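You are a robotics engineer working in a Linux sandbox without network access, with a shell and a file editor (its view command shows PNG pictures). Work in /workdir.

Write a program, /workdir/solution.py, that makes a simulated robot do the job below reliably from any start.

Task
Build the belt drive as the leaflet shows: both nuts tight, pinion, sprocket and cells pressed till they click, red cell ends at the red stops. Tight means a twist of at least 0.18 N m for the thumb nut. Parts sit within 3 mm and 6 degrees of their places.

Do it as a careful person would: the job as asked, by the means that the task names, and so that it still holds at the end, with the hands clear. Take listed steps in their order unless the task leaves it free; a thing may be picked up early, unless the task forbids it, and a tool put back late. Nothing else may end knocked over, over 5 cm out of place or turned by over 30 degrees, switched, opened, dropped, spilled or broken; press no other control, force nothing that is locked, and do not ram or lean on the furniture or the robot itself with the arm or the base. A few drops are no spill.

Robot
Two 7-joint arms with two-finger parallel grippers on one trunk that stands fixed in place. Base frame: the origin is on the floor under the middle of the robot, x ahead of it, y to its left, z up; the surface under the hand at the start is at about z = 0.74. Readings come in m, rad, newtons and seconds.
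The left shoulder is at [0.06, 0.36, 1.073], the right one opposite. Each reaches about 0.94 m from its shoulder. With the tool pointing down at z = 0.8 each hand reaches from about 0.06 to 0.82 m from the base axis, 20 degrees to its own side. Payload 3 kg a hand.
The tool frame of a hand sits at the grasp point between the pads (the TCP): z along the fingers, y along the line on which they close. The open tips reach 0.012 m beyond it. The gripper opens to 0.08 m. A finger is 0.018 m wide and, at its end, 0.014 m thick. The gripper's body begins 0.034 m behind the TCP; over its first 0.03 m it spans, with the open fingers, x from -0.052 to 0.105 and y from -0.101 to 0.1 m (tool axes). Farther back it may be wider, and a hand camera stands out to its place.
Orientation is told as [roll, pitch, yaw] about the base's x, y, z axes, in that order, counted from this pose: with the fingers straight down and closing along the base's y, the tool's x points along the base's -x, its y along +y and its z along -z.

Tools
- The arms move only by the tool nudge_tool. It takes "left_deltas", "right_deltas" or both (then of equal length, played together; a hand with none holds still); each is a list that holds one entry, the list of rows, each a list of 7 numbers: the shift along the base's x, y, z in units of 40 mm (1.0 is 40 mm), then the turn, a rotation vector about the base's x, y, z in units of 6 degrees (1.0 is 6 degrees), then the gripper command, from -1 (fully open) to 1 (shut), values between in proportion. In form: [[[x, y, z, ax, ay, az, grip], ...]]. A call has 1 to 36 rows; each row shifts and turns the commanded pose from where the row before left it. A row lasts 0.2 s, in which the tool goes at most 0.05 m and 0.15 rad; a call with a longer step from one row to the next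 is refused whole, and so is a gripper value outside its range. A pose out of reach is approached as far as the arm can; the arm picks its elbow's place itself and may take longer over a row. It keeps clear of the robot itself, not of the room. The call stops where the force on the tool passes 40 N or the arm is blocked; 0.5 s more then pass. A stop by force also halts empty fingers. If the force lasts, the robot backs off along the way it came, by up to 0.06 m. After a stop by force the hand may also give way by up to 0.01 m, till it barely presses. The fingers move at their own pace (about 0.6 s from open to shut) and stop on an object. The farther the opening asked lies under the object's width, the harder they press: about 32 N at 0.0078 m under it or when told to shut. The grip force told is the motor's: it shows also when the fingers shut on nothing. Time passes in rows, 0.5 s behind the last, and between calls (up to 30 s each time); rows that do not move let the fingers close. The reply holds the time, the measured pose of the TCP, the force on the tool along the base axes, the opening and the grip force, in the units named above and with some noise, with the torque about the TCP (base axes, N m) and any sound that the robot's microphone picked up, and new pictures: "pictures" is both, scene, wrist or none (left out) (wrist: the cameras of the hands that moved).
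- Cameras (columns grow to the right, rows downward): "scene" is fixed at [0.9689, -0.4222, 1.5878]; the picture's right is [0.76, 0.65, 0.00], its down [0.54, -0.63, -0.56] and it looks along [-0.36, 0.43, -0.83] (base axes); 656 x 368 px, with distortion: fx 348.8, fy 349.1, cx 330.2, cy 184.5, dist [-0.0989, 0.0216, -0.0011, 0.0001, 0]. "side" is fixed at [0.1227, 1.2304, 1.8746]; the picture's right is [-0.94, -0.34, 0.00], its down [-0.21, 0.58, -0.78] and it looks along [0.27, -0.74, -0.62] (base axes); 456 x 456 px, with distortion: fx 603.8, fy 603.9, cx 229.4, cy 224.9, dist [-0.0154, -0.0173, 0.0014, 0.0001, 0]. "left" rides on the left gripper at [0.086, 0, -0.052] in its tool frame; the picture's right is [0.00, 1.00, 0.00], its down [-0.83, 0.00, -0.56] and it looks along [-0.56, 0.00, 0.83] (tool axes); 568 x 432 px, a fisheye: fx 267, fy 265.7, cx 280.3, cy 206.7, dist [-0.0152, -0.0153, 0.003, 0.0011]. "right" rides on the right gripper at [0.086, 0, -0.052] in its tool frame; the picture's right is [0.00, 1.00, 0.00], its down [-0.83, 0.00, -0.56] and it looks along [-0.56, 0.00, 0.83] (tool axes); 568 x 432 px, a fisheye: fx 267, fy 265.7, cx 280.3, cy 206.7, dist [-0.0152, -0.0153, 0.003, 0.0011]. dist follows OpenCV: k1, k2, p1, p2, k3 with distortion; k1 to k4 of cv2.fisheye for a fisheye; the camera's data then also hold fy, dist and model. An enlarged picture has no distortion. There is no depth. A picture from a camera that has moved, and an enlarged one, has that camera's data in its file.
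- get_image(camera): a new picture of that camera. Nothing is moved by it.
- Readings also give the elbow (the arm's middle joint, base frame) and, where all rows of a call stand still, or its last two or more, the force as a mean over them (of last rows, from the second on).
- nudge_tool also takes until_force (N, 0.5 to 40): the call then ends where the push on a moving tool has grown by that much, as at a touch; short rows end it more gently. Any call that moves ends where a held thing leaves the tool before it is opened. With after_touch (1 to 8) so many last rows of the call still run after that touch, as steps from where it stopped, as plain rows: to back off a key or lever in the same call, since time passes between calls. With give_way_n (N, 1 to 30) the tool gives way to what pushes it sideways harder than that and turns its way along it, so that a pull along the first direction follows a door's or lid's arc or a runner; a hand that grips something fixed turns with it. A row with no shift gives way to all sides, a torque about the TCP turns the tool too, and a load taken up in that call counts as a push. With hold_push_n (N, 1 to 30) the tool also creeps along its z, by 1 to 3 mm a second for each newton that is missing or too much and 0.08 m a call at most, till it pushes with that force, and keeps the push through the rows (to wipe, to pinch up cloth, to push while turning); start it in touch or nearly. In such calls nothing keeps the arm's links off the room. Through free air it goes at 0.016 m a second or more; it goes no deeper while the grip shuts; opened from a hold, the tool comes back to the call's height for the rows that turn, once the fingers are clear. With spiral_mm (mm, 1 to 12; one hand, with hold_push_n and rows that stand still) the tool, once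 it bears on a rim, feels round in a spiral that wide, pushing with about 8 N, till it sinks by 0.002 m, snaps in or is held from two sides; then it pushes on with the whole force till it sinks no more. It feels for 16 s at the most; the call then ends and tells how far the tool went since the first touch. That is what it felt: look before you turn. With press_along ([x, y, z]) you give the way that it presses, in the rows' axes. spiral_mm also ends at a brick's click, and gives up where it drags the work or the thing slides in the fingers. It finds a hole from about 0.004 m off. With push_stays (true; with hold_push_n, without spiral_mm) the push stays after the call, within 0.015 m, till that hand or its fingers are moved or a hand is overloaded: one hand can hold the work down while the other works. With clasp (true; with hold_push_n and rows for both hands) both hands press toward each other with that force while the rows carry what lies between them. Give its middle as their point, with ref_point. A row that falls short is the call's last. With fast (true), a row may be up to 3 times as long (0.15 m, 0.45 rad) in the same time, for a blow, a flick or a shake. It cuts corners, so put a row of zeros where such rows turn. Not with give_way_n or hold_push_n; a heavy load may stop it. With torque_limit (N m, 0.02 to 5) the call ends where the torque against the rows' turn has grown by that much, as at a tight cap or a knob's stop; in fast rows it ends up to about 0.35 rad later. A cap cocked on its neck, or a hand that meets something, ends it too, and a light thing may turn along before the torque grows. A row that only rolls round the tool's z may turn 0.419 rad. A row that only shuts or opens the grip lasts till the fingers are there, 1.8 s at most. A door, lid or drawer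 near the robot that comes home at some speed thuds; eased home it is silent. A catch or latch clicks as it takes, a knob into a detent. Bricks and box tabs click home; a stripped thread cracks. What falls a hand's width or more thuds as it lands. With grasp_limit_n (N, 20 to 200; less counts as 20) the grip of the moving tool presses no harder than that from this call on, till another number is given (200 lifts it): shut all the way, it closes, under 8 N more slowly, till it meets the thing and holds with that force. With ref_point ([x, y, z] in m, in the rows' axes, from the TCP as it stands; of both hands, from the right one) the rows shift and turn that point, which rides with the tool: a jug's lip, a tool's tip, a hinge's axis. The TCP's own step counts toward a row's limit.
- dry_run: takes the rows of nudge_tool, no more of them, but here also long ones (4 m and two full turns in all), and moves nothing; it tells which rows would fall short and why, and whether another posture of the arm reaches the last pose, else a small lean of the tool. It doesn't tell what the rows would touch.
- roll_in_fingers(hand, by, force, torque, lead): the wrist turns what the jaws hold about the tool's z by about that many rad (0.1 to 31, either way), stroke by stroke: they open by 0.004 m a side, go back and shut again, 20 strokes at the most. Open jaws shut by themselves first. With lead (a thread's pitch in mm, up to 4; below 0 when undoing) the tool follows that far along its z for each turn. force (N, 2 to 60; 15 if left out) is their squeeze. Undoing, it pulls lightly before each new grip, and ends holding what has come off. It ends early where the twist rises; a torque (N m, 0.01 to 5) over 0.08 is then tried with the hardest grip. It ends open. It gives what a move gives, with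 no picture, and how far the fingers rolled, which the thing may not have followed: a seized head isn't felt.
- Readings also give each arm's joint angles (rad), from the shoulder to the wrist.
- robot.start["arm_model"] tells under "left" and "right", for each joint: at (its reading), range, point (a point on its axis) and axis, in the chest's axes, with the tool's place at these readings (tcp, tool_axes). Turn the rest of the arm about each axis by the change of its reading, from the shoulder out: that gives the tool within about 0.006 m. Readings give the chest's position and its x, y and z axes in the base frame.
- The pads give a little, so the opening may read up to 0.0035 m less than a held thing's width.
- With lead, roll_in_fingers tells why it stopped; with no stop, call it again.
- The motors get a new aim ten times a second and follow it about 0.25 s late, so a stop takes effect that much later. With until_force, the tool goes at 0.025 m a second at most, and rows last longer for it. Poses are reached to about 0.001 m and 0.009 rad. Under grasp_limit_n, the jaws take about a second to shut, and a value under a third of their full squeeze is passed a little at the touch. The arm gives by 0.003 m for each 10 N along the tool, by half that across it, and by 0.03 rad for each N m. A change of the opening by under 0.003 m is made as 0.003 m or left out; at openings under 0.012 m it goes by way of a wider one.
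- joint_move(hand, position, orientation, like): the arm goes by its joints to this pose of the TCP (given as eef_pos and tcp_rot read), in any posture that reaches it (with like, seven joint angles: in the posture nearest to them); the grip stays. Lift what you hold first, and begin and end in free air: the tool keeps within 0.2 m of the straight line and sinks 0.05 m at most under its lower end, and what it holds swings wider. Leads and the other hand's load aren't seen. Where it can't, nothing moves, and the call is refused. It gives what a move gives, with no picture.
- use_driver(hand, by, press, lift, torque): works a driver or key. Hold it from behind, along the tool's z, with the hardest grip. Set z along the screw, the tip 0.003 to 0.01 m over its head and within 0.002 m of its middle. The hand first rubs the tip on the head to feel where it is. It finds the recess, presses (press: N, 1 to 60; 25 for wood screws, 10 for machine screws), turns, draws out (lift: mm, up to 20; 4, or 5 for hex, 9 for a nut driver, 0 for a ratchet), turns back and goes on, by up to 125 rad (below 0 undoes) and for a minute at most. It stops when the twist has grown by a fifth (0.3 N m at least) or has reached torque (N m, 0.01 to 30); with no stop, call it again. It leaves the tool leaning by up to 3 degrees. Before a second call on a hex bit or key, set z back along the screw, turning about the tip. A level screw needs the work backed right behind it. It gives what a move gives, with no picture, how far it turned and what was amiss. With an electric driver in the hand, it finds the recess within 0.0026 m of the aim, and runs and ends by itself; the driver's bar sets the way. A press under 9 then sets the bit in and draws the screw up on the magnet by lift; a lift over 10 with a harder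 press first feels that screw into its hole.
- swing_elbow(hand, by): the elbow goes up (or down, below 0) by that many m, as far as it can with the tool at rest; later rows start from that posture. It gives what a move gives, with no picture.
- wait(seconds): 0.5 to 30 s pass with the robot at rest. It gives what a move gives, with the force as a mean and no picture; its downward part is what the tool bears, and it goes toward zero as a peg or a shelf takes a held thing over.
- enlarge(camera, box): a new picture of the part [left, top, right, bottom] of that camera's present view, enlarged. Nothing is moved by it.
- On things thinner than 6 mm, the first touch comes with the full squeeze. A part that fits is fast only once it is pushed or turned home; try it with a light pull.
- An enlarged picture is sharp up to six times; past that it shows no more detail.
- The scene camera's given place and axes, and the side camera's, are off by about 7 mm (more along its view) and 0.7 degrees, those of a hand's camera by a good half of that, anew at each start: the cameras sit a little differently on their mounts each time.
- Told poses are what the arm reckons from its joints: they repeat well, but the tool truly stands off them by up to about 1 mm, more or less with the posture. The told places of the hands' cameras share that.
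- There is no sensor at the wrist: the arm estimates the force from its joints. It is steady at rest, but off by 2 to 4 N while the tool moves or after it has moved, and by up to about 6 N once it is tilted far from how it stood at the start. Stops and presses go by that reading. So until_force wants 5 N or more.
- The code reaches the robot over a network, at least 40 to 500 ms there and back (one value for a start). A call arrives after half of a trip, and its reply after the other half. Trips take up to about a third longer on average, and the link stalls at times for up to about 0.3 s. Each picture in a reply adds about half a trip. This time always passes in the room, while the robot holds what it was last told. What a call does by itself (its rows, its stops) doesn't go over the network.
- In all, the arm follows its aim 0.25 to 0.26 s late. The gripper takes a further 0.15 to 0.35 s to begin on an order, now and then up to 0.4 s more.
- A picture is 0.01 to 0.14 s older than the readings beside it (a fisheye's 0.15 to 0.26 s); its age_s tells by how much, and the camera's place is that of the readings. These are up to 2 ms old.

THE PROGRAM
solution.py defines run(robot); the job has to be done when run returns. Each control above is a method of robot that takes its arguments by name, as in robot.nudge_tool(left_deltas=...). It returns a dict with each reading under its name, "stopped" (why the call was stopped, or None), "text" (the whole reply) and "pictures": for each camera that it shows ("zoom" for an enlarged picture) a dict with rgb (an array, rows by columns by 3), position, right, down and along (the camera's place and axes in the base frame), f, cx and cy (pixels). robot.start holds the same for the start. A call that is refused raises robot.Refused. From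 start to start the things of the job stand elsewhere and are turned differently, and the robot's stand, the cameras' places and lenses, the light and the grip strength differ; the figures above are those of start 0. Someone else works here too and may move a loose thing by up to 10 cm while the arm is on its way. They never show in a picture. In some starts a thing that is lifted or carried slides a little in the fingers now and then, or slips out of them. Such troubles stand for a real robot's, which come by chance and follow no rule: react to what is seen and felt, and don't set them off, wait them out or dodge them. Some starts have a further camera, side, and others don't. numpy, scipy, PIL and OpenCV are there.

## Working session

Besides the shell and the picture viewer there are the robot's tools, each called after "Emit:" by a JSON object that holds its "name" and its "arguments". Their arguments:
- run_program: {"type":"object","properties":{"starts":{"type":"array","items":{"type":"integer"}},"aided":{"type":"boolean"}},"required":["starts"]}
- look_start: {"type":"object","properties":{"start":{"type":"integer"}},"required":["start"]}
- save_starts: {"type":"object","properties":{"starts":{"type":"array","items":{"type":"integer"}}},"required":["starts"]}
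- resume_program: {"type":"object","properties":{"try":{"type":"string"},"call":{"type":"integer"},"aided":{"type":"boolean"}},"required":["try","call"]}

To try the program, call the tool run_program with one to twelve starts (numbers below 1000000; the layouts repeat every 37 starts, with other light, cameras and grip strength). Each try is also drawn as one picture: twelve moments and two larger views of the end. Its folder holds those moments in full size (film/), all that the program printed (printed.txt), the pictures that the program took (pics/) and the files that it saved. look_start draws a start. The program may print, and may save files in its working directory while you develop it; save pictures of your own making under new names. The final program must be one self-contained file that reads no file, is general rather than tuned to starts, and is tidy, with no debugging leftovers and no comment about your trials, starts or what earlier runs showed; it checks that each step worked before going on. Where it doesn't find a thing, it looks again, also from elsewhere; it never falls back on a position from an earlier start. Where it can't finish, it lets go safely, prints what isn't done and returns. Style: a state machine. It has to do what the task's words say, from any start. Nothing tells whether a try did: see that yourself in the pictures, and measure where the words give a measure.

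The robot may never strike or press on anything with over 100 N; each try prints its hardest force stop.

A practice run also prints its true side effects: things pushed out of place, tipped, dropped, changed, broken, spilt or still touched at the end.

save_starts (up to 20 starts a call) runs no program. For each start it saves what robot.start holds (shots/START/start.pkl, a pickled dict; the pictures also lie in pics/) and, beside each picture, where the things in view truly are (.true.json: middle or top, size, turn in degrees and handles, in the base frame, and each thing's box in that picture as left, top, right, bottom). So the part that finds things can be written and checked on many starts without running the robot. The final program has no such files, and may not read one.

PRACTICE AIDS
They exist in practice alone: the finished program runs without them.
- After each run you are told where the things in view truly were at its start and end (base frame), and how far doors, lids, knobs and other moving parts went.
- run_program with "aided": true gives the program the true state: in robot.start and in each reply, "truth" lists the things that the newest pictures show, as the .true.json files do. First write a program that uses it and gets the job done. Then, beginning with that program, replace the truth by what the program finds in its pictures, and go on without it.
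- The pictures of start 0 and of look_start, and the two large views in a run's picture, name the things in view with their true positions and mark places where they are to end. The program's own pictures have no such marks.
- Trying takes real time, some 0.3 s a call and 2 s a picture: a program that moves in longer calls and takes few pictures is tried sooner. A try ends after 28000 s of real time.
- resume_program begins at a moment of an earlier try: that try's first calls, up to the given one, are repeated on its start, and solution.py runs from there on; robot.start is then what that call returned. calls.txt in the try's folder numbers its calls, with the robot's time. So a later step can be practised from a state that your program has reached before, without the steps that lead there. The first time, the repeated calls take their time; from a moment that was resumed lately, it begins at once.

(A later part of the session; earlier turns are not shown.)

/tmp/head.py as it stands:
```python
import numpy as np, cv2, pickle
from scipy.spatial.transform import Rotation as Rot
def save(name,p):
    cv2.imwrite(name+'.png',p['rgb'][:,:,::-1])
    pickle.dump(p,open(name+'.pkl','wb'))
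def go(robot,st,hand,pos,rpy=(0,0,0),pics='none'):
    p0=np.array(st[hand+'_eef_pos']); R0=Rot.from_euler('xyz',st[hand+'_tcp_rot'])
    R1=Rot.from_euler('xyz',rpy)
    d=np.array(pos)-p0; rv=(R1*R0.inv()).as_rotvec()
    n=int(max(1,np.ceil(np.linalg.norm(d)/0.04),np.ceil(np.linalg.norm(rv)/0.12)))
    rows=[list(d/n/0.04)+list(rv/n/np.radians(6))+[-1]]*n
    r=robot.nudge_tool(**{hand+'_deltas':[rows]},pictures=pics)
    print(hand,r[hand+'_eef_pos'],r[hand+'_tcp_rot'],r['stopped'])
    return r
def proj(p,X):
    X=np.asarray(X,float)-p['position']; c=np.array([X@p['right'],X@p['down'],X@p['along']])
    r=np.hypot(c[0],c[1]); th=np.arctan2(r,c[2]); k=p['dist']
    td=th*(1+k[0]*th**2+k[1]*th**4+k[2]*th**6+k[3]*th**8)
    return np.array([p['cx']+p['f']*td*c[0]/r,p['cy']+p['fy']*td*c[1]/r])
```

View /workdir/runs/005_start0/m.png

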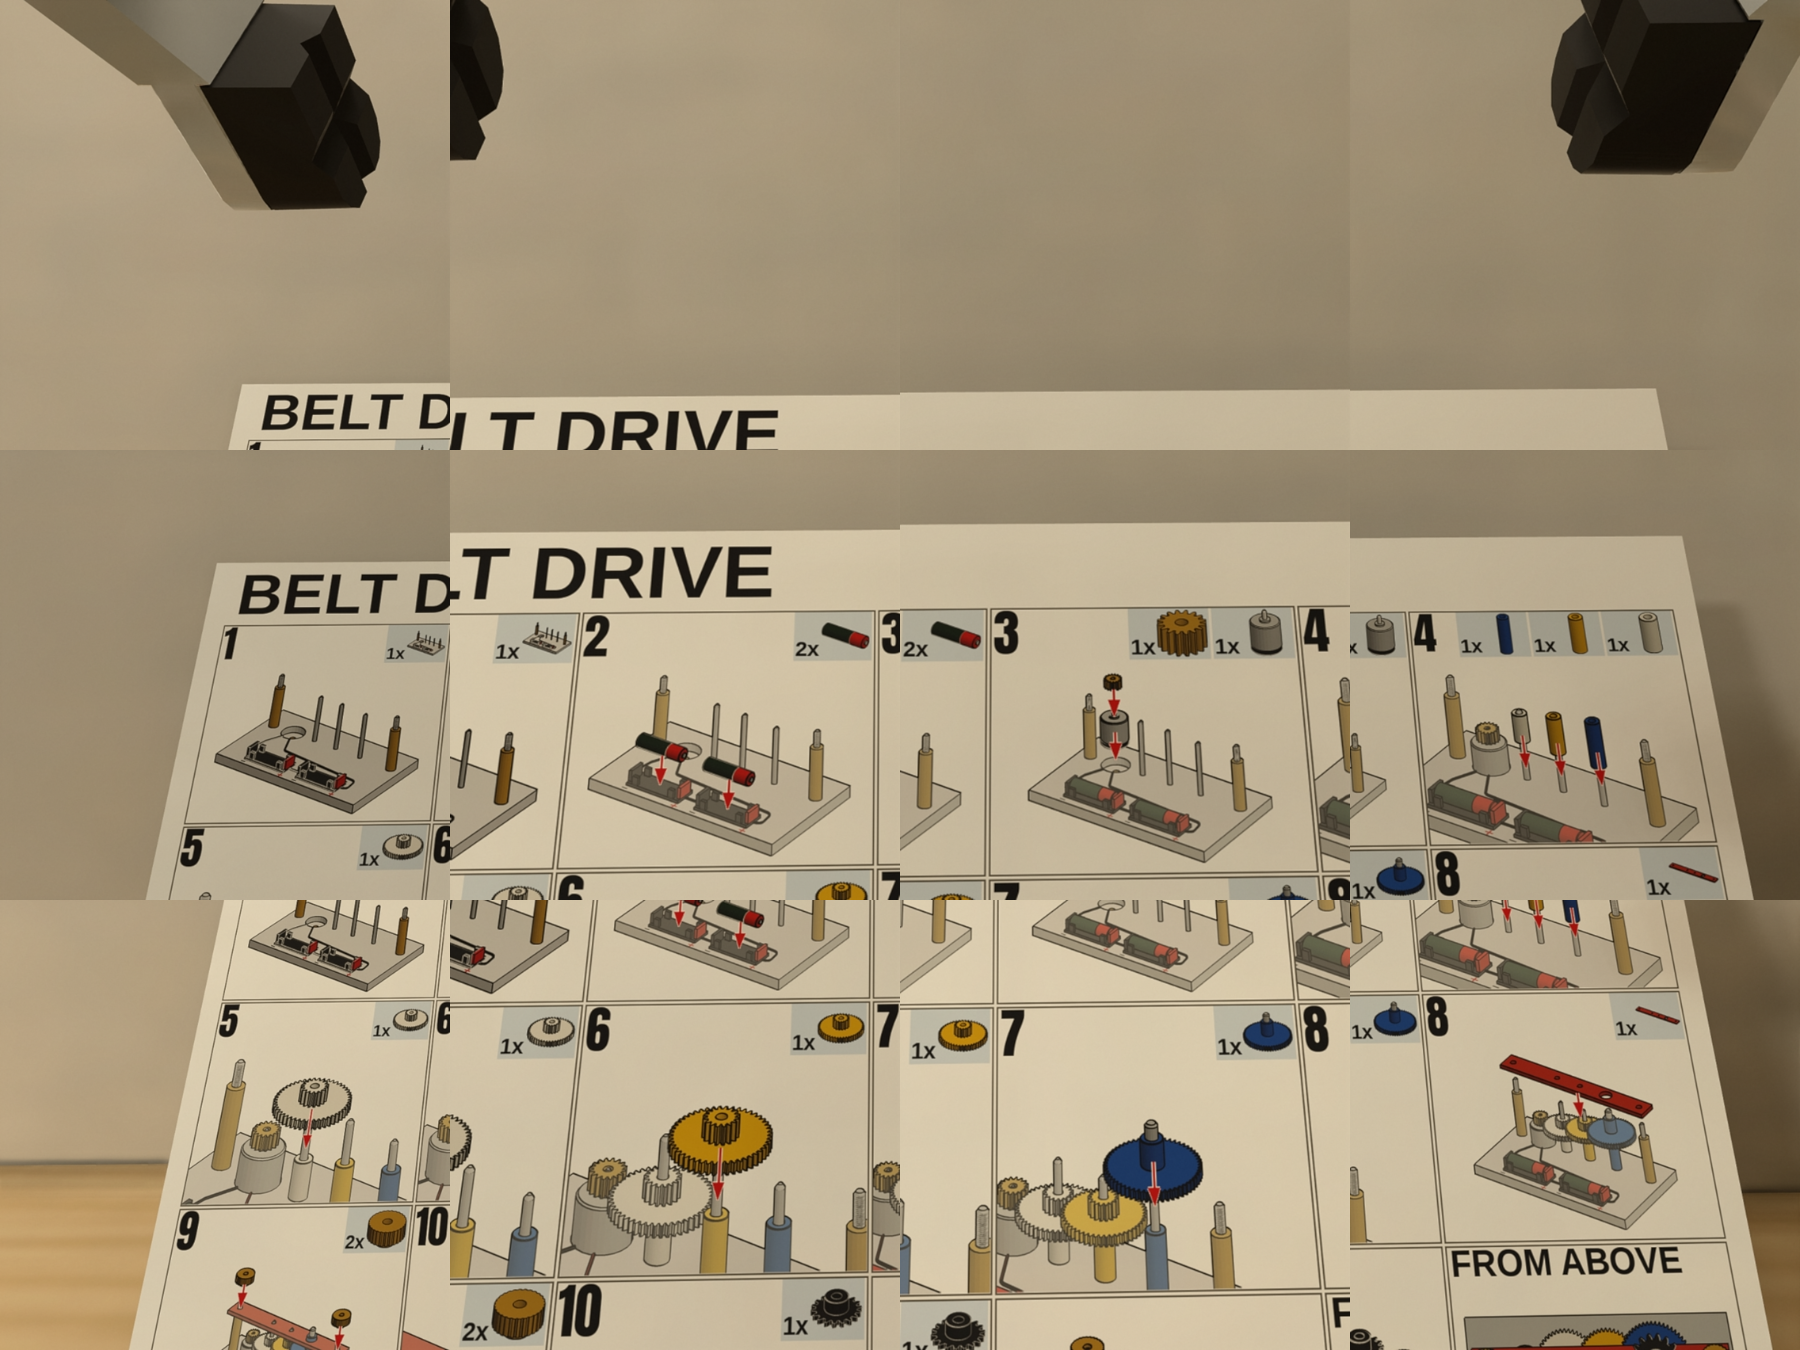

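View /workdir/runs/005_start0/a.png

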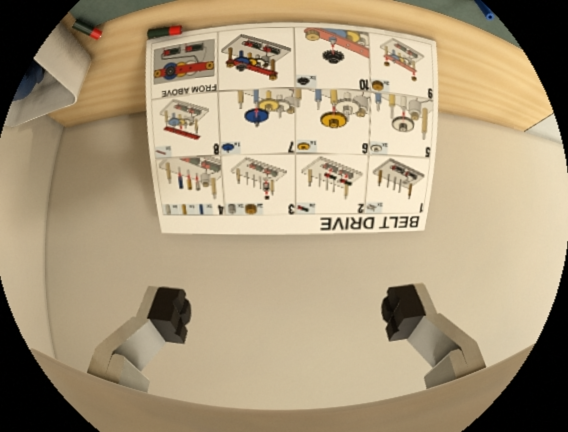

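```bash
cd /workdir && cat /tmp/head.py > solution.py; cat >> solution.py <<'E'
def zoom(robot,hand,p,X,half,name):
    u=proj(p,X); b=[u[0]-half,u[1]-half,u[0]+half,u[1]+half]
    r=robot.enlarge(camera=hand,box=[float(x) for x in b]); save(name,r['pictures']['zoom']); print(name,r['text'],r['pictures']['zoom']['f'])
def run(robot):
    st=robot.start
    st=go(robot,st,'right',[0.45,-0.35,1.1])
    st=go(robot,st,'left',[0.76,-0.02,0.98],(0,-0.5,0),'wrist')
    p=st['pictures']['left']; save('a',p)
    i=0
    for x in (150,225,300,375):
        b=[x-15,95,x+95,205]
        r=robot.enlarge(camera='left',box=b); save('l%d'%i,r['pictures']['zoom']); i+=1
    st=go(robot,st,'left',[0.62,0.22,0.90],(0,0,0),'wrist'); p=st['pictures']['left']; save('b',p)
    for n,X in dict(motor=[0.558,0.167,0.771],pinion=[0.595,0.268,0.762],wb=[0.649,0.286,0.762],nut=[0.696,0.224,0.756],bb=[0.773,0.218,0.77],well=[0.70,0.09,0.76],post=[0.70,0.13,0.81]).items():
        zoom(robot,'left',p,X,40,n)
    st=go(robot,st,'left',[0.58,0.04,0.88],(0,0,0),'wrist'); p=st['pictures']['left']; save('c',p)
    zoom(robot,'left',p,[0.62,0.04,0.77],110,'holders')
    zoom(robot,'left',p,[0.62,0.0,0.77],60,'holder1')
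    zoom(robot,'left',p,[0.70,0.04,0.79],100,'shafts')
    st=go(robot,st,'left',[0.5,0.3,1.0],(0,0,0))
    st=go(robot,st,'right',[0.55,-0.22,0.88],(0,0,0),'wrist'); p=st['pictures']['right']; save('d',p)
    for n,X in dict(bg=[0.518,-0.183,0.763],spr=[0.564,-0.275,0.756],wg=[0.701,-0.258,0.757],peg=[0.595,-0.21,0.755],crad=[0.765,-0.17,0.755]).items():
        zoom(robot,'right',p,X,60,n)
E
cat > /tmp/l.py <<'E'
import json,glob,collections
D=collections.defaultdict(list)
for s in range(37):
    T={}
    for f in glob.glob(f'shots/{s}/pics/*.true.json'):
        for t in json.load(open(f))['things']:
            T[(t['name'],tuple(t.get('centre',[])))]=t
    for k,t in T.items():
        if 'size' in t: D[t['name']].append((s,t))
for n,L in D.items():
    print('==',n,len(L))
    print('  '+' | '.join(f"{s}:{t['centre'][0]:.3f},{t['centre'][1]:.3f},{t['centre'][2]:.3f} y{t['yaw']:.0f} t{t['tilt']}" for s,t in L))
E
python3 /tmp/l.py
```

```text
== can motor 37
  0:0.558,0.167,0.771 y162 t0 | 1:0.446,0.143,0.762 y44 t0 | 2:0.453,0.095,0.762 y47 t0 | 3:0.482,-0.075,0.762 y168 t0 | 4:0.561,0.094,0.771 y-48 t0 | 5:0.494,0.112,0.762 y142 t0 | 6:0.516,0.160,0.762 y-88 t0 | 7:0.466,-0.072,0.762 y145 t0 | 8:0.560,-0.093,0.771 y-125 t0 | 9:0.498,-0.047,0.754 y-92 t90 | 10:0.489,0.120,0.762 y-6 t0 | 11:0.445,0.042,0.762 y-15 t0 | 12:0.488,0.272,0.754 y-84 t90 | 13:0.564,0.078,0.771 y133 t0 | 14:0.564,0.011,0.771 y134 t0 | 15:0.500,0.180,0.754 y92 t90 | 16:0.562,0.014,0.771 y155 t0 | 17:0.540,-0.029,0.771 y58 t0 | 18:0.554,0.084,0.771 y135 t0 | 19:0.620,0.277,0.771 y-96 t0 | 20:0.459,-0.030,0.762 y-177 t0 | 21:0.539,0.270,0.771 y139 t0 | 22:0.623,0.192,0.771 y28 t0 | 23:0.569,0.095,0.771 y-93 t0 | 24:0.546,-0.075,0.771 y-86 t0 | 25:0.476,0.085,0.762 y42 t0 | 26:0.436,0.146,0.762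 y-113 t0 | 27:0.452,0.068,0.762 y89 t0 | 28:0.485,0.173,0.762 y-62 t0 | 29:0.542,0.172,0.754 y91 t90 | 30:0.543,-0.135,0.771 y-70 t0 | 31:0.465,-0.002,0.762 y152 t0 | 32:0.516,0.173,0.762 y82 t0 | 33:0.489,-0.058,0.762 y77 t0 | 34:0.521,0.075,0.762 y-27 t0 | 35:0.658,0.181,0.771 y-55 t0 | 36:0.498,0.256,0.754 y90 t90
== white bush 37
  0:0.649,0.286,0.762 y85 t0 | 1:0.690,0.374,0.762 y-77 t0 | 2:0.727,0.301,0.762 y155 t0 | 3:0.771,0.277,0.762 y-173 t0 | 4:0.703,0.312,0.762 y151 t0 | 5:0.516,0.329,0.753 y104 t0 | 6:0.577,0.349,0.753 y-41 t0 | 7:0.541,0.213,0.762 y-12 t0 | 8:0.729,0.320,0.762 y-24 t0 | 9:0.793,0.237,0.762 y-19 t0 | 10:0.611,0.250,0.762 y115 t0 | 11:0.749,0.351,0.762 y34 t0 | 12:0.756,0.393,0.762 y-86 t0 | 13:0.519,0.336,0.753 y89 t0 | 14:0.739,0.213,0.762 y129 t0 | 15:0.659,0.327,0.762 y109 t0 | 16:0.732,0.312,0.762 y-19 t0 | 17:0.521,0.300,0.746 y-111 t90 | 18:0.789,0.327,0.762 y-152 t0 | 19:0.739,0.409,0.762 y108 t0 | 20:0.761,0.267,0.762 y-153 t0 | 21:0.688,0.351,0.762 y-72 t0 | 22:0.793,0.287,0.762 y-18 t0 | 23:0.584,0.312,0.762 y131 t0 | 24:0.736,0.246,0.762 y-2 t0 | 25:0.761,0.309,0.762 y62 t0 | 26:0.701,0.368,0.762 y-40 t0 | 27:0.762,0.393,0.753 y176 t0 | 28:0.699,0.308,0.762 y-26 t0 | 29:0.772,0.452,0.753 y21 t0 | 30:0.552,0.247,0.762 y11 t0 | 31:0.738,0.315,0.762 y-75 t0 | 32:0.728,0.398,0.753 y-69 t0 | 33:0.609,0.301,0.762 y-86 t0 | 34:0.625,0.273,0.762 y-164 t0 | 35:0.537,0.322,0.762 y-70 t0 | 36:0.619,0.305,0.762 y136 t0
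== white gear 37
  0:0.701,-0.258,0.757 y-87 t0 | 1:0.697,-0.250,0.757 y51 t0 | 2:0.514,-0.230,0.753 y7 t12 | 3:0.830,-0.274,0.756 y-12 t21 | 4:0.831,-0.225,0.755 y129 t20 | 5:0.671,-0.271,0.757 y59 t0 | 6:0.803,-0.248,0.757 y-100 t0 | 7:0.710,-0.288,0.757 y-178 t0 | 8:0.697,-0.310,0.757 y-72 t0 | 9:0.658,-0.339,0.757 y-107 t0 | 10:0.680,-0.312,0.765 y-90 t0 | 11:0.657,-0.191,0.761 y-96 t11 | 12:0.701,-0.221,0.757 y-144 t0 | 13:0.683,-0.263,0.757 y82 t0 | 14:0.618,-0.330,0.761 y40 t11 | 15:0.692,-0.313,0.757 y12 t0 | 16:0.538,-0.161,0.757 y158 t0 | 17:0.692,-0.237,0.761 y127 t12 | 18:0.736,-0.266,0.757 y25 t0 | 19:0.698,-0.185,0.761 y144 t11 | 20:0.609,-0.377,0.757 y123 t0 | 21:0.721,-0.169,0.760 y-135 t8 | 22:0.631,-0.269,0.757 y-86 t0 | 23:0.594,-0.154,0.762 y-4 t12 | 24:0.516,-0.272,0.753 y-33 t13 | 25:0.680,-0.212,0.765 y-90 t0 | 26:0.821,-0.254,0.757 y77 t0 | 27:0.649,-0.231,0.757 y-72 t0 | 28:0.520,-0.107,0.753 y-149 t14 | 29:0.694,-0.149,0.757 y162 t0 | 30:0.807,-0.302,0.757 y53 t0 | 31:0.836,-0.241,0.754 y66 t16 | 32:0.670,-0.240,0.761 y144 t11 | 33:0.845,-0.250,0.753 y148 t12 | 34:0.679,-0.320,0.757 y20 t0 | 35:0.656,-0.240,0.757 y93 t0 | 36:0.679,-0.270,0.757 y-31 t0
== yellow bush 37
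  0:0.736,0.080,0.766 y-179 t0 | 1:0.842,0.122,0.757 y-149 t0 | 2:0.742,0.074,0.766 y50 t0 | 3:0.815,0.027,0.766 y-33 t0 | 4:0.745,0.157,0.766 y-8 t0 | 5:0.741,0.175,0.766 y-178 t0 | 6:0.823,-0.010,0.766 y-102 t0 | 7:0.739,-0.001,0.766 y114 t0 | 8:0.841,-0.085,0.757 y45 t0 | 9:0.715,0.143,0.766 y-72 t0 | 10:0.665,0.079,0.766 y-102 t0 | 11:0.683,0.229,0.766 y-40 t0 | 12:0.743,0.260,0.766 y67 t0 | 13:0.835,0.128,0.757 y-150 t0 | 14:0.713,0.133,0.766 y23 t0 | 15:0.795,0.215,0.766 y-63 t0 | 16:0.843,0.012,0.746 y-100 t90 | 17:0.780,0.252,0.766 y172 t0 | 18:0.841,0.054,0.757 y-148 t0 | 19:0.842,0.284,0.757 y91 t0 | 20:0.853,0.057,0.757 y94 t0 | 21:0.742,0.179,0.766 y25 t0 | 22:0.739,0.198,0.766 y79 t0 | 23:0.692,0.257,0.766 y-42 t0 | 24:0.703,0.078,0.766 y-161 t0 | 25:0.838,-0.049,0.757 y-167 t0 | 26:0.844,-0.034,0.757 y109 t0 | 27:0.839,-0.048,0.757 y38 t0 | 28:0.697,0.198,0.766 y163 t0 | 29:0.742,0.241,0.766 y-70 t0 | 30:0.706,0.098,0.766 y-77 t0 | 31:0.841,0.144,0.757 y101 t0 | 32:0.835,0.202,0.757 y151 t0 | 33:0.769,0.217,0.766 y90 t0 | 34:0.766,0.160,0.766 y54 t0 | 35:0.786,0.269,0.766 y120 t0 | 36:0.821,0.186,0.766 y-4 t0
== yellow gear 37
  0:0.799,-0.095,0.757 y-116 t0 | 1:0.651,-0.110,0.757 y47 t0 | 2:0.819,-0.186,0.757 y119 t0 | 3:0.696,-0.212,0.757 y25 t0 | 4:0.816,-0.106,0.757 y103 t0 | 5:0.671,-0.099,0.761 y-5 t11 | 6:0.680,-0.177,0.765 y-90 t0 | 7:0.832,-0.174,0.755 y180 t19 | 8:0.824,-0.232,0.757 y-54 t0 | 9:0.680,-0.227,0.765 y-90 t0 | 10:0.680,-0.227,0.765 y-90 t0 | 11:0.640,-0.118,0.757 y-29 t0 | 12:0.680,-0.077,0.765 y-90 t0 | 13:0.674,-0.101,0.762 y-177 t12 | 14:0.680,-0.227,0.765 y-90 t0 | 15:0.805,-0.180,0.757 y-1 t0 | 16:0.653,-0.113,0.761 y149 t11 | 17:0.712,-0.120,0.761 y-176 t10 | 18:0.822,-0.167,0.757 y-167 t0 | 19:0.680,-0.077,0.765 y-90 t0 | 20:0.680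,-0.227,0.765 y-90 t0 | 21:0.792,-0.045,0.757 y175 t0 | 22:0.680,-0.127,0.765 y-90 t0 | 23:0.813,-0.151,0.757 y16 t0 | 24:0.684,-0.276,0.757 y-118 t0 | 25:0.704,-0.107,0.761 y117 t11 | 26:0.823,-0.172,0.757 y-4 t0 | 27:0.680,-0.127,0.765 y-90 t0 | 28:0.713,-0.101,0.757 y103 t0 | 29:0.706,-0.065,0.762 y-129 t12 | 30:0.695,-0.258,0.757 y-2 t0 | 31:0.680,-0.127,0.765 y-90 t0 | 32:0.813,-0.122,0.757 y-168 t0 | 33:0.680,-0.127,0.765 y-90 t0 | 34:0.681,-0.150,0.761 y-106 t12 | 35:0.656,-0.112,0.761 y43 t12 | 36:0.632,-0.128,0.757 y166 t0
== blue bush 37
  0:0.773,0.218,0.770 y-54 t0 | 1:0.806,0.270,0.770 y100 t0 | 2:0.772,0.218,0.770 y-110 t0 | 3:0.783,0.186,0.770 y51 t0 | 4:0.843,0.149,0.761 y-51 t0 | 5:0.662,0.247,0.770 y-90 t0 | 6:0.692,0.134,0.770 y36 t0 | 7:0.764,0.073,0.770 y-50 t0 | 8:0.748,0.114,0.770 y-38 t0 | 9:0.818,-0.088,0.770 y-86 t0 | 10:0.794,0.158,0.770 y-58 t0 | 11:0.740,0.133,0.770 y-105 t0 | 12:0.688,0.285,0.770 y165 t0 | 13:0.845,0.227,0.761 y-109 t0 | 14:0.660,0.168,0.770 y-90 t0 | 15:0.738,0.183,0.770 y-52 t0 | 16:0.817,0.198,0.770 y-177 t0 | 17:0.844,0.153,0.761 y-99 t0 | 18:0.816,0.106,0.770 y-56 t0 | 19:0.812,0.202,0.770 y-99 t0 | 20:0.695,0.171,0.770 y-145 t0 | 21:0.767,0.307,0.770 y-156 t0 | 22:0.742,0.055,0.770 y-10 t0 | 23:0.846,0.133,0.751 y83 t78 | 24:0.763,0.091,0.770 y-118 t0 | 25:0.746,0.222,0.770 y157 t0 | 26:0.764,0.202,0.770 y-161 t0 | 27:0.660,0.268,0.770 y-90 t0 | 28:0.846,0.227,0.746 y-94 t90 | 29:0.777,0.223,0.770 y-131 t0 | 30:0.849,0.106,0.746 y-90 t90 | 31:0.732,0.202,0.770 y-146 t0 | 32:0.841,0.095,0.761 y-145 t0 | 33:0.840,0.231,0.761 y-107 t0 | 34:0.714,0.209,0.770 y-82 t0 | 35:0.822,0.014,0.770 y117 t0 | 36:0.760,0.267,0.770 y154 t0
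== blue gear 37
  0:0.518,-0.183,0.763 y-2 t13 | 1:0.559,-0.124,0.770 y-117 t9 | 2:0.622,-0.241,0.770 y38 t9 | 3:0.555,-0.225,0.766 y76 t0 | 4:0.539,-0.117,0.766 y90 t0 | 5:0.512,-0.105,0.762 y125 t11 | 6:0.595,-0.177,0.774 y-90 t0 | 7:0.618,-0.254,0.770 y2 t9 | 8:0.539,-0.187,0.766 y33 t0 | 9:0.524,-0.203,0.764 y-83 t15 | 10:0.542,-0.221,0.766 y123 t0 | 11:0.526,-0.183,0.764 y-83 t16 | 12:0.515,-0.048,0.762 y177 t12 | 13:0.582,-0.157,0.770 y-58 t10 | 14:0.562,-0.233,0.770 y172 t10 | 15:0.803,-0.260,0.766 y178 t0 | 16:0.662,-0.282,0.766 y177 t0 | 17:0.554,-0.137,0.766 y20 t0 | 18:0.551,-0.104,0.766 y-103 t0 | 19:0.538,-0.098,0.766 y-52 t0 | 20:0.563,-0.236,0.770 y59 t10 | 21:0.544,-0.062,0.766 y-122 t0 | 22:0.546,-0.166,0.766 y-90 t0 | 23:0.522,-0.173,0.763 y-4 t14 | 24:0.595,-0.227,0.774 y-90 t0 | 25:0.514,-0.145,0.762 y101 t11 | 26:0.529,-0.176,0.765 y68 t19 | 27:0.526,-0.175,0.764 y107 t17 | 28:0.643,-0.226,0.766 y-70 t0 | 29:0.565,-0.050,0.762 y87 t12 | 30:0.512,-0.209,0.762 y11 t11 | 31:0.548,-0.111,0.766 y101 t0 | 32:0.607,-0.161,0.770 y-5 t9 | 33:0.670,-0.273,0.766 y45 t0 | 34:0.573,-0.224,0.766 y-63 t0 | 35:0.555,-0.127,0.766 y105 t0 | 36:0.556,-0.115,0.766 y85 t0
== gear bridge 37
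  0:0.780,0.043,0.761 y-90 t0 | 1:0.780,0.043,0.761 y-90 t0 | 2:0.780,-0.007,0.761 y-90 t0 | 3:0.780,-0.007,0.761 y-90 t0 | 4:0.780,0.043,0.761 y-90 t0 | 5:0.780,0.043,0.761 y-90 t0 | 6:0.780,-0.007,0.761 y-90 t0 | 7:0.780,-0.057,0.761 y-90 t0 | 8:0.780,-0.007,0.761 y-90 t0 | 9:0.780,-0.057,0.761 y-90 t0 | 10:0.780,-0.057,0.761 y-90 t0 | 11:0.780,0.043,0.761 y-90 t0 | 12:0.780,0.093,0.761 y-90 t0 | 13:0.780,0.043,0.761 y-90 t0 | 14:0.780,-0.057,0.761 y-90 t0 | 15:0.780,-0.007,0.761 y-90 t0 | 16:0.780,0.043,0.761 y-90 t0 | 17:0.780,0.043,0.761 y-90 t0 | 18:0.780,0.043,0.761 y-90 t0 | 19:0.780,0.093,0.761 y-90 t0 | 20:0.780,-0.057,0.761 y-90 t0 | 21:0.780,0.093,0.761 y-90 t0 | 22:0.780,0.043,0.761 y-90 t0 | 23:0.780,0.043,0.761 y-90 t0 | 24:0.780,-0.057,0.761 y-90 t0 | 25:0.780,0.043,0.761 y-90 t0 | 26:0.780,0.043,0.761 y-90 t0 | 27:0.780,0.043,0.761 y-90 t0 | 28:0.780,0.043,0.761 y-90 t0 | 29:0.830,0.093,0.761 y-90 t0 | 30:0.780,-0.057,0.761 y-90 t0 | 31:0.780,0.043,0.761 y-90 t0 | 32:0.780,0.043,0.761 y-90 t0 | 33:0.780,0.043,0.761 y-90 t0 | 34:0.780,-0.007,0.761 y-90 t0 | 35:0.780,0.043,0.761 y-90 t0 | 36:0.780,0.043,0.761 y-90 t0
== motor pinion 37
  0:0.595,0.268,0.762 y-90 t0 | 1:0.595,0.268,0.762 y-90 t0 | 2:0.595,0.218,0.762 y-90 t0 | 3:0.595,0.218,0.762 y-90 t0 | 4:0.595,0.268,0.762 y-90 t0 | 5:0.595,0.268,0.762 y-90 t0 | 6:0.595,0.218,0.762 y-90 t0 | 7:0.595,0.168,0.762 y-90 t0 | 8:0.595,0.218,0.762 y-90 t0 | 9:0.595,0.168,0.762 y-90 t0 | 10:0.595,0.168,0.762 y-90 t0 | 11:0.595,0.268,0.762 y-90 t0 | 12:0.595,0.318,0.762 y-90 t0 | 13:0.595,0.268,0.762 y-90 t0 | 14:0.595,0.168,0.762 y-90 t0 | 15:0.595,0.218,0.762 y-90 t0 | 16:0.595,0.268,0.762 y-90 t0 | 17:0.595,0.268,0.762 y-90 t0 | 18:0.595,0.268,0.762 y-90 t0 | 19:0.595,0.318,0.762 y-90 t0 | 20:0.595,0.168,0.762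 y-90 t0 | 21:0.595,0.318,0.762 y-90 t0 | 22:0.595,0.268,0.762 y-90 t0 | 23:0.595,0.268,0.762 y-90 t0 | 24:0.595,0.168,0.762 y-90 t0 | 25:0.595,0.268,0.762 y-90 t0 | 26:0.595,0.268,0.762 y-90 t0 | 27:0.595,0.268,0.762 y-90 t0 | 28:0.595,0.268,0.762 y-90 t0 | 29:0.645,0.318,0.762 y-90 t0 | 30:0.595,0.168,0.762 y-90 t0 | 31:0.595,0.268,0.762 y-90 t0 | 32:0.595,0.268,0.762 y-90 t0 | 33:0.595,0.268,0.762 y-90 t0 | 34:0.595,0.218,0.762 y-90 t0 | 35:0.595,0.268,0.762 y-90 t0 | 36:0.595,0.268,0.762 y-90 t0
== thumb nut 74
  0:0.696,0.224,0.756 y-13 t0 | 0:0.769,0.262,0.756 y117 t0 | 1:0.838,0.212,0.747 y156 t0 | 1:0.708,0.264,0.756 y-76 t0 | 2:0.669,0.171,0.756 y-83 t0 | 2:0.822,0.190,0.756 y87 t0 | 3:0.824,0.161,0.756 y22 t0 | 3:0.689,0.203,0.756 y139 t0 | 4:0.819,0.209,0.756 y177 t0 | 4:0.742,0.251,0.756 y178 t0 | 5:0.834,0.149,0.752 y99 t54 | 5:0.833,0.260,0.751 y75 t55 | 6:0.702,0.176,0.756 y102 t0 | 6:0.805,0.194,0.756 y-64 t0 | 7:0.811,0.094,0.756 y101 t0 | 7:0.771,0.168,0.756 y150 t0 | 8:0.817,0.180,0.756 y-84 t0 | 8:0.687,0.222,0.756 y-10 t0 | 9:0.754,0.077,0.756 y-132 t0 | 9:0.837,0.136,0.747 y-78 t0 | 10:0.776,0.104,0.756 y-100 t0 | 10:0.840,0.101,0.747 y144 t0 | 11:0.730,0.208,0.756 y-90 t0 | 11:0.716,0.265,0.756 y-15 t0 | 12:0.800,0.225,0.756 y36 t0 | 12:0.745,0.305,0.756 y-128 t0 | 13:0.751,0.211,0.756 y28 t0 | 13:0.816,0.272,0.756 y-96 t0 | 14:0.797,0.113,0.756 y167 t0 | 14:0.783,0.159,0.756 y133 t0 | 15:0.699,0.129,0.756 y-88 t0 | 15:0.773,0.176,0.756 y-180 t0 | 16:0.796,0.235,0.756 y-100 t0 | 16:0.702,0.256,0.756 y20 t0 | 17:0.757,0.207,0.756 y167 t0 | 17:0.730,0.268,0.756 y-90 t0 | 18:0.845,0.174,0.747 y-161 t0 | 18:0.798,0.216,0.756 y171 t0 | 19:0.802,0.295,0.756 y-170 t0 | 19:0.730,0.318,0.756 y-90 t0 | 20:0.743,0.094,0.756 y-87 t0 | 20:0.815,0.148,0.756 y-44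 t0 | 21:0.718,0.293,0.756 y17 t0 | 21:0.813,0.317,0.756 y-1 t0 | 22:0.809,0.182,0.756 y165 t0 | 22:0.842,0.234,0.747 y164 t0 | 23:0.695,0.198,0.756 y-26 t0 | 23:0.807,0.242,0.756 y65 t0 | 24:0.843,0.043,0.747 y-179 t0 | 24:0.714,0.137,0.756 y90 t0 | 25:0.730,0.183,0.756 y-22 t0 | 25:0.730,0.268,0.756 y-90 t0 | 26:0.824,0.202,0.756 y31 t0 | 26:0.708,0.251,0.756 y-133 t0 | 27:0.755,0.199,0.756 y5 t0 | 27:0.710,0.266,0.756 y52 t0 | 28:0.730,0.208,0.756 y-90 t0 | 28:0.721,0.254,0.756 y120 t0 | 29:0.768,0.284,0.756 y94 t0 | 29:0.848,0.313,0.756 y-113 t0 | 30:0.784,0.093,0.756 y-167 t0 | 30:0.730,0.168,0.756 y-90 t0 | 31:0.809,0.237,0.756 y-45 t0 | 31:0.730,0.268,0.756 y-90 t0 | 32:0.838,0.155,0.747 y-44 t0 | 32:0.773,0.228,0.756 y176 t0 | 33:0.730,0.208,0.756 y-90 t0 | 33:0.772,0.268,0.756 y97 t0 | 34:0.696,0.170,0.756 y38 t0 | 34:0.765,0.206,0.756 y8 t0 | 35:0.760,0.204,0.756 y3 t0 | 35:0.700,0.266,0.756 y-23 t0 | 36:0.772,0.176,0.756 y117 t0 | 36:0.698,0.272,0.756 y145 t0
== chain sprocket 37
  0:0.564,-0.275,0.756 y-89 t0 | 1:0.579,-0.265,0.756 y81 t0 | 2:0.545,-0.346,0.756 y-169 t0 | 3:0.557,-0.318,0.756 y-68 t0 | 4:0.569,-0.223,0.756 y-173 t0 | 5:0.595,-0.212,0.764 y-90 t0 | 6:0.526,-0.269,0.754 y-24 t22 | 7:0.582,-0.374,0.756 y-19 t0 | 8:0.575,-0.315,0.756 y78 t0 | 9:0.553,-0.327,0.756 y154 t0 | 10:0.579,-0.352,0.756 y-45 t0 | 11:0.581,-0.284,0.756 y180 t0 | 12:0.595,-0.162,0.764 y-90 t0 | 13:0.579,-0.259,0.756 y-87 t0 | 14:0.517,-0.320,0.747 y15 t0 | 15:0.530,-0.268,0.755 y28 t28 | 16:0.556,-0.247,0.756 y-151 t0 | 17:0.579,-0.253,0.756 y-144 t0 | 18:0.591,-0.283,0.756 y-77 t0 | 19:0.576,-0.192,0.756 y-104 t0 | 20:0.507,-0.337,0.747 y-60 t0 | 21:0.585,-0.208,0.756 y-141 t0 | 22:0.554,-0.288,0.756 y-90 t0 | 23:0.562,-0.305,0.754 y119 t22 | 24:0.595,-0.312,0.764 y-90 t0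 | 25:0.576,-0.268,0.756 y172 t0 | 26:0.599,-0.263,0.756 y62 t0 | 27:0.578,-0.277,0.756 y-155 t0 | 28:0.557,-0.278,0.756 y-174 t0 | 29:0.577,-0.203,0.754 y-142 t23 | 30:0.568,-0.321,0.756 y35 t0 | 31:0.563,-0.230,0.756 y118 t0 | 32:0.572,-0.303,0.754 y90 t25 | 33:0.524,-0.247,0.753 y60 t20 | 34:0.589,-0.358,0.753 y86 t19 | 35:0.557,-0.305,0.754 y144 t23 | 36:0.556,-0.246,0.756 y-25 t0
== cell 74
  0:0.877,-0.180,0.747 y83 t45 | 0:0.820,-0.283,0.756 y29 t0 | 1:0.862,-0.146,0.747 y-83 t136 | 1:0.791,-0.294,0.756 y154 t0 | 2:0.720,-0.153,0.756 y90 t0 | 2:0.719,-0.267,0.756 y57 t0 | 3:0.831,-0.217,0.754 y180 t19 | 3:0.714,-0.331,0.756 y-68 t0 | 4:0.699,-0.113,0.756 y-59 t0 | 4:0.758,-0.287,0.756 y-174 t0 | 5:0.848,-0.174,0.747 y-136 t23 | 5:0.714,-0.188,0.756 y126 t0 | 6:0.691,-0.226,0.756 y5 t0 | 6:0.725,-0.305,0.756 y-90 t0 | 7:0.793,-0.259,0.756 y86 t0 | 7:0.706,-0.350,0.756 y-10 t0 | 8:0.724,-0.172,0.756 y53 t157 | 8:0.808,-0.333,0.756 y-74 t0 | 9:0.735,-0.203,0.756 y65 t0 | 9:0.809,-0.383,0.756 y-14 t0 | 10:0.798,-0.276,0.756 y-38 t0 | 10:0.667,-0.370,0.756 y20 t0 | 11:0.854,-0.109,0.747 y-69 t158 | 11:0.804,-0.257,0.756 y-113 t0 | 12:0.806,-0.111,0.756 y-173 t0 | 12:0.835,-0.178,0.747 y-95 t0 | 13:0.840,-0.128,0.747 y89 t0 | 13:0.817,-0.234,0.756 y-106 t0 | 14:0.755,-0.227,0.762 y-90 t0 | 14:0.789,-0.371,0.756 y-2 t0 | 15:0.664,-0.205,0.756 y-27 t152 | 15:0.764,-0.345,0.756 y-16 t0 | 16:0.830,-0.119,0.754 y22 t22 | 16:0.793,-0.279,0.756 y-92 t0 | 17:0.793,-0.180,0.756 y79 t0 | 17:0.809,-0.255,0.756 y134 t0 | 18:0.803,-0.098,0.756 y-112 t0 | 18:0.822,-0.252,0.756 y173 t0 | 19:0.802,-0.057,0.756 y71 t0 | 19:0.822,-0.152,0.756 y-5 t0 | 20:0.755,-0.227,0.762 y-90 t0 | 20:0.695,-0.393,0.756 y-2 t0 | 21:0.810,-0.108,0.756 y51 t0 | 21:0.887,-0.245,0.747 y58 t179 | 22:0.797,-0.132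,0.756 y-2 t0 | 22:0.794,-0.272,0.756 y-66 t0 | 23:0.731,-0.122,0.756 y-85 t0 | 23:0.798,-0.237,0.756 y174 t0 | 24:0.808,-0.243,0.756 y-149 t0 | 24:0.864,-0.388,0.747 y-113 t69 | 25:0.746,-0.170,0.759 y-64 t8 | 25:0.678,-0.281,0.756 y115 t0 | 26:0.799,-0.100,0.756 y-62 t0 | 26:0.673,-0.239,0.756 y120 t0 | 27:0.787,-0.153,0.756 y-81 t0 | 27:0.844,-0.251,0.747 y-95 t0 | 28:0.855,-0.148,0.747 y109 t112 | 28:0.711,-0.242,0.756 y98 t0 | 29:0.860,-0.110,0.756 y15 t0 | 29:0.795,-0.242,0.756 y173 t0 | 30:0.755,-0.227,0.762 y-90 t0 | 30:0.751,-0.376,0.756 y-47 t0 | 31:0.780,-0.177,0.756 y166 t0 | 31:0.719,-0.282,0.756 y45 t0 | 32:0.730,-0.152,0.756 y140 t0 | 32:0.797,-0.219,0.756 y-49 t0 | 33:0.783,-0.108,0.756 y116 t0 | 33:0.765,-0.266,0.756 y-32 t0 | 34:0.707,-0.216,0.756 y146 t0 | 34:0.771,-0.291,0.756 y8 t0 | 35:0.793,-0.157,0.756 y73 t0 | 35:0.743,-0.278,0.756 y-20 t0 | 36:0.782,-0.142,0.756 y-78 t0 | 36:0.774,-0.251,0.756 y-95 t22
== drive plate 35
  0:0.658,0.043,0.792 y-90 t0 | 2:0.658,-0.007,0.792 y-90 t0 | 3:0.658,-0.007,0.792 y-90 t0 | 4:0.658,0.043,0.792 y-90 t0 | 5:0.658,0.043,0.792 y-90 t0 | 6:0.658,-0.007,0.792 y-90 t0 | 7:0.658,-0.057,0.792 y-90 t0 | 8:0.658,-0.007,0.792 y-90 t0 | 9:0.658,-0.057,0.792 y-90 t0 | 10:0.658,-0.057,0.792 y-90 t0 | 11:0.658,0.043,0.792 y-90 t0 | 12:0.658,0.093,0.792 y-90 t0 | 13:0.658,0.043,0.792 y-90 t0 | 14:0.658,-0.057,0.792 y-90 t0 | 15:0.658,-0.007,0.792 y-90 t0 | 16:0.658,0.043,0.792 y-90 t0 | 17:0.658,0.043,0.792 y-90 t0 | 18:0.658,0.043,0.792 y-90 t0 | 19:0.658,0.093,0.792 y-90 t0 | 20:0.658,-0.057,0.792 y-90 t0 | 21:0.658,0.093,0.792 y-90 t0 | 22:0.658,0.043,0.792 y-90 t0 | 23:0.658,0.043,0.792 y-90 t0 | 24:0.658,-0.057,0.792 y-90 t0 | 25:0.658,0.043,0.792 y-90 t0 | 26:0.658,0.043,0.792 y-90 t0 | 27:0.658,0.043,0.792 y-90 t0 |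 28:0.658,0.043,0.792 y-90 t0 | 29:0.708,0.093,0.792 y-90 t0 | 30:0.658,-0.057,0.792 y-90 t0 | 31:0.658,0.043,0.792 y-90 t0 | 33:0.658,0.043,0.792 y-90 t0 | 34:0.658,-0.007,0.792 y-90 t0 | 35:0.658,0.043,0.792 y-90 t0 | 36:0.658,0.043,0.792 y-90 t0
== belt drive work board 30
  0:0.680,0.043,0.751 y-90 t0 | 2:0.680,-0.007,0.751 y-90 t0 | 3:0.680,-0.007,0.751 y-90 t0 | 4:0.680,0.043,0.751 y-90 t0 | 6:0.680,-0.007,0.751 y-90 t0 | 8:0.680,-0.007,0.751 y-90 t0 | 9:0.680,-0.057,0.751 y-90 t0 | 10:0.680,-0.057,0.751 y-90 t0 | 11:0.680,0.043,0.751 y-90 t0 | 12:0.680,0.093,0.751 y-90 t0 | 13:0.680,0.043,0.751 y-90 t0 | 14:0.680,-0.057,0.751 y-90 t0 | 15:0.680,-0.007,0.751 y-90 t0 | 16:0.680,0.043,0.751 y-90 t0 | 18:0.680,0.043,0.751 y-90 t0 | 19:0.680,0.093,0.751 y-90 t0 | 20:0.680,-0.057,0.751 y-90 t0 | 21:0.680,0.093,0.751 y-90 t0 | 22:0.680,0.043,0.751 y-90 t0 | 23:0.680,0.043,0.751 y-90 t0 | 24:0.680,-0.057,0.751 y-90 t0 | 26:0.680,0.043,0.751 y-90 t0 | 27:0.680,0.043,0.751 y-90 t0 | 28:0.680,0.043,0.751 y-90 t0 | 29:0.730,0.093,0.751 y-90 t0 | 30:0.680,-0.057,0.751 y-90 t0 | 31:0.680,0.043,0.751 y-90 t0 | 34:0.680,-0.007,0.751 y-90 t0 | 35:0.680,0.043,0.751 y-90 t0 | 36:0.680,0.043,0.751 y-90 t0
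== laundry basket 2
  1:0.780,-0.450,0.780 y-90 t0 | 32:0.780,-0.450,0.780 y-90 t0
```

Emit:
{"name": "run_program", "arguments": {"starts": [0], "aided": true}}

```text
start 0: the program ran to its end; ended at 23 s after 25 calls; force stops 0; side effects: none; picture: runs/006_start0/film.png
truly, at the start (base frame, m): can motor middle [0.558, 0.167, 0.771], turned 162.0 degrees; white bush middle [0.649, 0.286, 0.762], turned 85.0 degrees; white gear middle [0.701, -0.258, 0.757], turned -87.0 degrees; yellow bush middle [0.736, 0.08, 0.766], turned -179.0 degrees; yellow gear middle [0.799, -0.095, 0.757], turned -116.0 degrees; blue bush middle [0.773, 0.218, 0.77], turned -54.0 degrees; blue gear middle [0.518, -0.183, 0.763], turned -2.0 degrees; gear bridge middle [0.78, 0.043, 0.761], turned -90.0 degrees; motor pinion middle [0.595, 0.268, 0.762], turned -90.0 degrees; thumb nut middle [0.696, 0.224, 0.756], turned -13.0 degrees; thumb nut middle [0.769, 0.262, 0.756], turned 117.0 degrees; chain sprocket middle [0.564, -0.275, 0.756], turned -89.0 degrees; cell middle [0.877, -0.18, 0.747], turned 83.0 degrees; cell middle [0.82, -0.283, 0.756], turned 29.0 degrees; drive plate middle [0.658, 0.043, 0.792], turned -90.0 degrees; belt drive work board middle [0.68, 0.043, 0.751], turned -90.0 degrees
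truly, at the end (base frame, m): can motor middle [0.558, 0.167, 0.771], turned 162.0 degrees; white bush middle [0.649, 0.286, 0.762], turned 85.0 degrees; white gear middle [0.701, -0.258, 0.757], turned -87.0 degrees; yellow bush middle [0.736, 0.08, 0.766], turned -179.0 degrees; yellow gear middle [0.799, -0.095, 0.757], turned -116.0 degrees; blue bush middle [0.773, 0.218, 0.77], turned -54.0 degrees; blue gear middle [0.518, -0.183, 0.763], turned -2.0 degrees; gear bridge middle [0.78, 0.043, 0.761], turned -90.0 degrees; motor pinion middle [0.595, 0.268, 0.762], turned -90.0 degrees; thumb nut middle [0.696, 0.224, 0.756], turned -13.0 degrees; thumb nut middle [0.769, 0.262, 0.756], turned 117.0 degrees; chain sprocket middle [0.564, -0.275, 0.756], turned -89.0 degrees; cell middle [0.877, -0.18, 0.747], turned 83.0 degrees; cell middle [0.82, -0.283, 0.756], turned 29.0 degrees; drive plate middle [0.658, 0.043, 0.792], turned -90.0 degrees; belt drive work board middle [0.68, 0.043, 0.751], turned -90.0 degrees
right [0.4494, -0.35, 1.1] [0.004, 0.0, 0.0] None
left [0.7599, -0.02, 0.9797] [0.002, -0.497, 0.0] None
left [0.6198, 0.2193, 0.8995] [-0.002, -0.004, -0.002] None
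motor 4.77 times; it has an f, cx and cy of its own 1273.2
pinion 5.92 times; it has an f, cx and cy of its own 1579.5
wb 6.29 times; it has an f, cx and cy of its own 1678.7
nut 6.87 times; it has an f, cx and cy of its own 1835.0
bb 6.15 times; it has an f, cx and cy of its own 1641.8
well 5.15 times; it has an f, cx and cy of its own 1376.3
post 5.26 times; it has an f, cx and cy of its own 1403.8
left [0.5802, 0.0399, 0.8804] [0.006, -0.002, 0.002] None
holders 2.20 times; it has an f, cx and cy of its own 588.0
holder1 4.30 times; it has an f, cx and cy of its own 1147.1
shafts 2.07 times; it has an f, cx and cy of its own 552.4
left [0.5004, 0.2994, 1.0005] [-0.003, 0.002, 0.002] None
right [0.5503, -0.2197, 0.8803] [-0.002, 0.002, 0.0] None
bg 3.84 times; it has an f, cx and cy of its own 1024.7
spr 4.10 times; it has an f, cx and cy of its own 1095.6
wg 3.81 times; it has an f, cx and cy of its own 1018.2
peg 4.50 times; it has an f, cx and cy of its own 1201.1
crad 3.38 times; it has an f, cx and cy of its own 903.4
```

```bash
cd /workdir && mkdir -p dev && cat > dev/mont.py <<'E'
import sys,cv2,numpy as np
def mont(files,cols,size,out,flip=False,label=True):
    ims=[]
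    for f in files:
        i=cv2.imread(f) if isinstance(f,str) else f
        if flip: i=i[::-1,::-1]
        s=size/max(i.shape[:2]); i=cv2.resize(i,None,fx=s,fy=s,interpolation=cv2.INTER_AREA if s<1 else cv2.INTER_CUBIC)
        if label and isinstance(f,str): cv2.putText(i,f.split('/')[-1][:-4],(3,14),0,0.5,(0,255,0),1)
        ims.append(i)
    H=max(i.shape[0] for i in ims); W=max(i.shape[1] for i in ims)
    rows=-(-len(ims)//cols); M=np.zeros((rows*H,cols*W,3),np.uint8)
    for k,i in enumerate(ims): M[k//cols*H:k//cols*H+i.shape[0],k%cols*W:k%cols*W+i.shape[1]]=i
    cv2.imwrite(out,M)
if __name__=='__main__':
    mont(sys.argv[4:],int(sys.argv[2]),int(sys.argv[3]),sys.argv[1])
E
cd runs/006_start0; python3 -c "
import sys; sys.path.append('/workdir/dev')
from mont import mont
mont(['l3.png','l2.png','l1.png','l0.png'],2,568,'/tmp/m1.png',True)
mont([n+'.png' for n in 'motor pinion wb nut bb well post holders holder1'.split()],3,568,'/tmp/m2.png')
mont([n+'.png' for n in 'shafts bg spr wg peg crad'.split()],3,568,'/tmp/m3.png')
"
```

```text
(no output)
```

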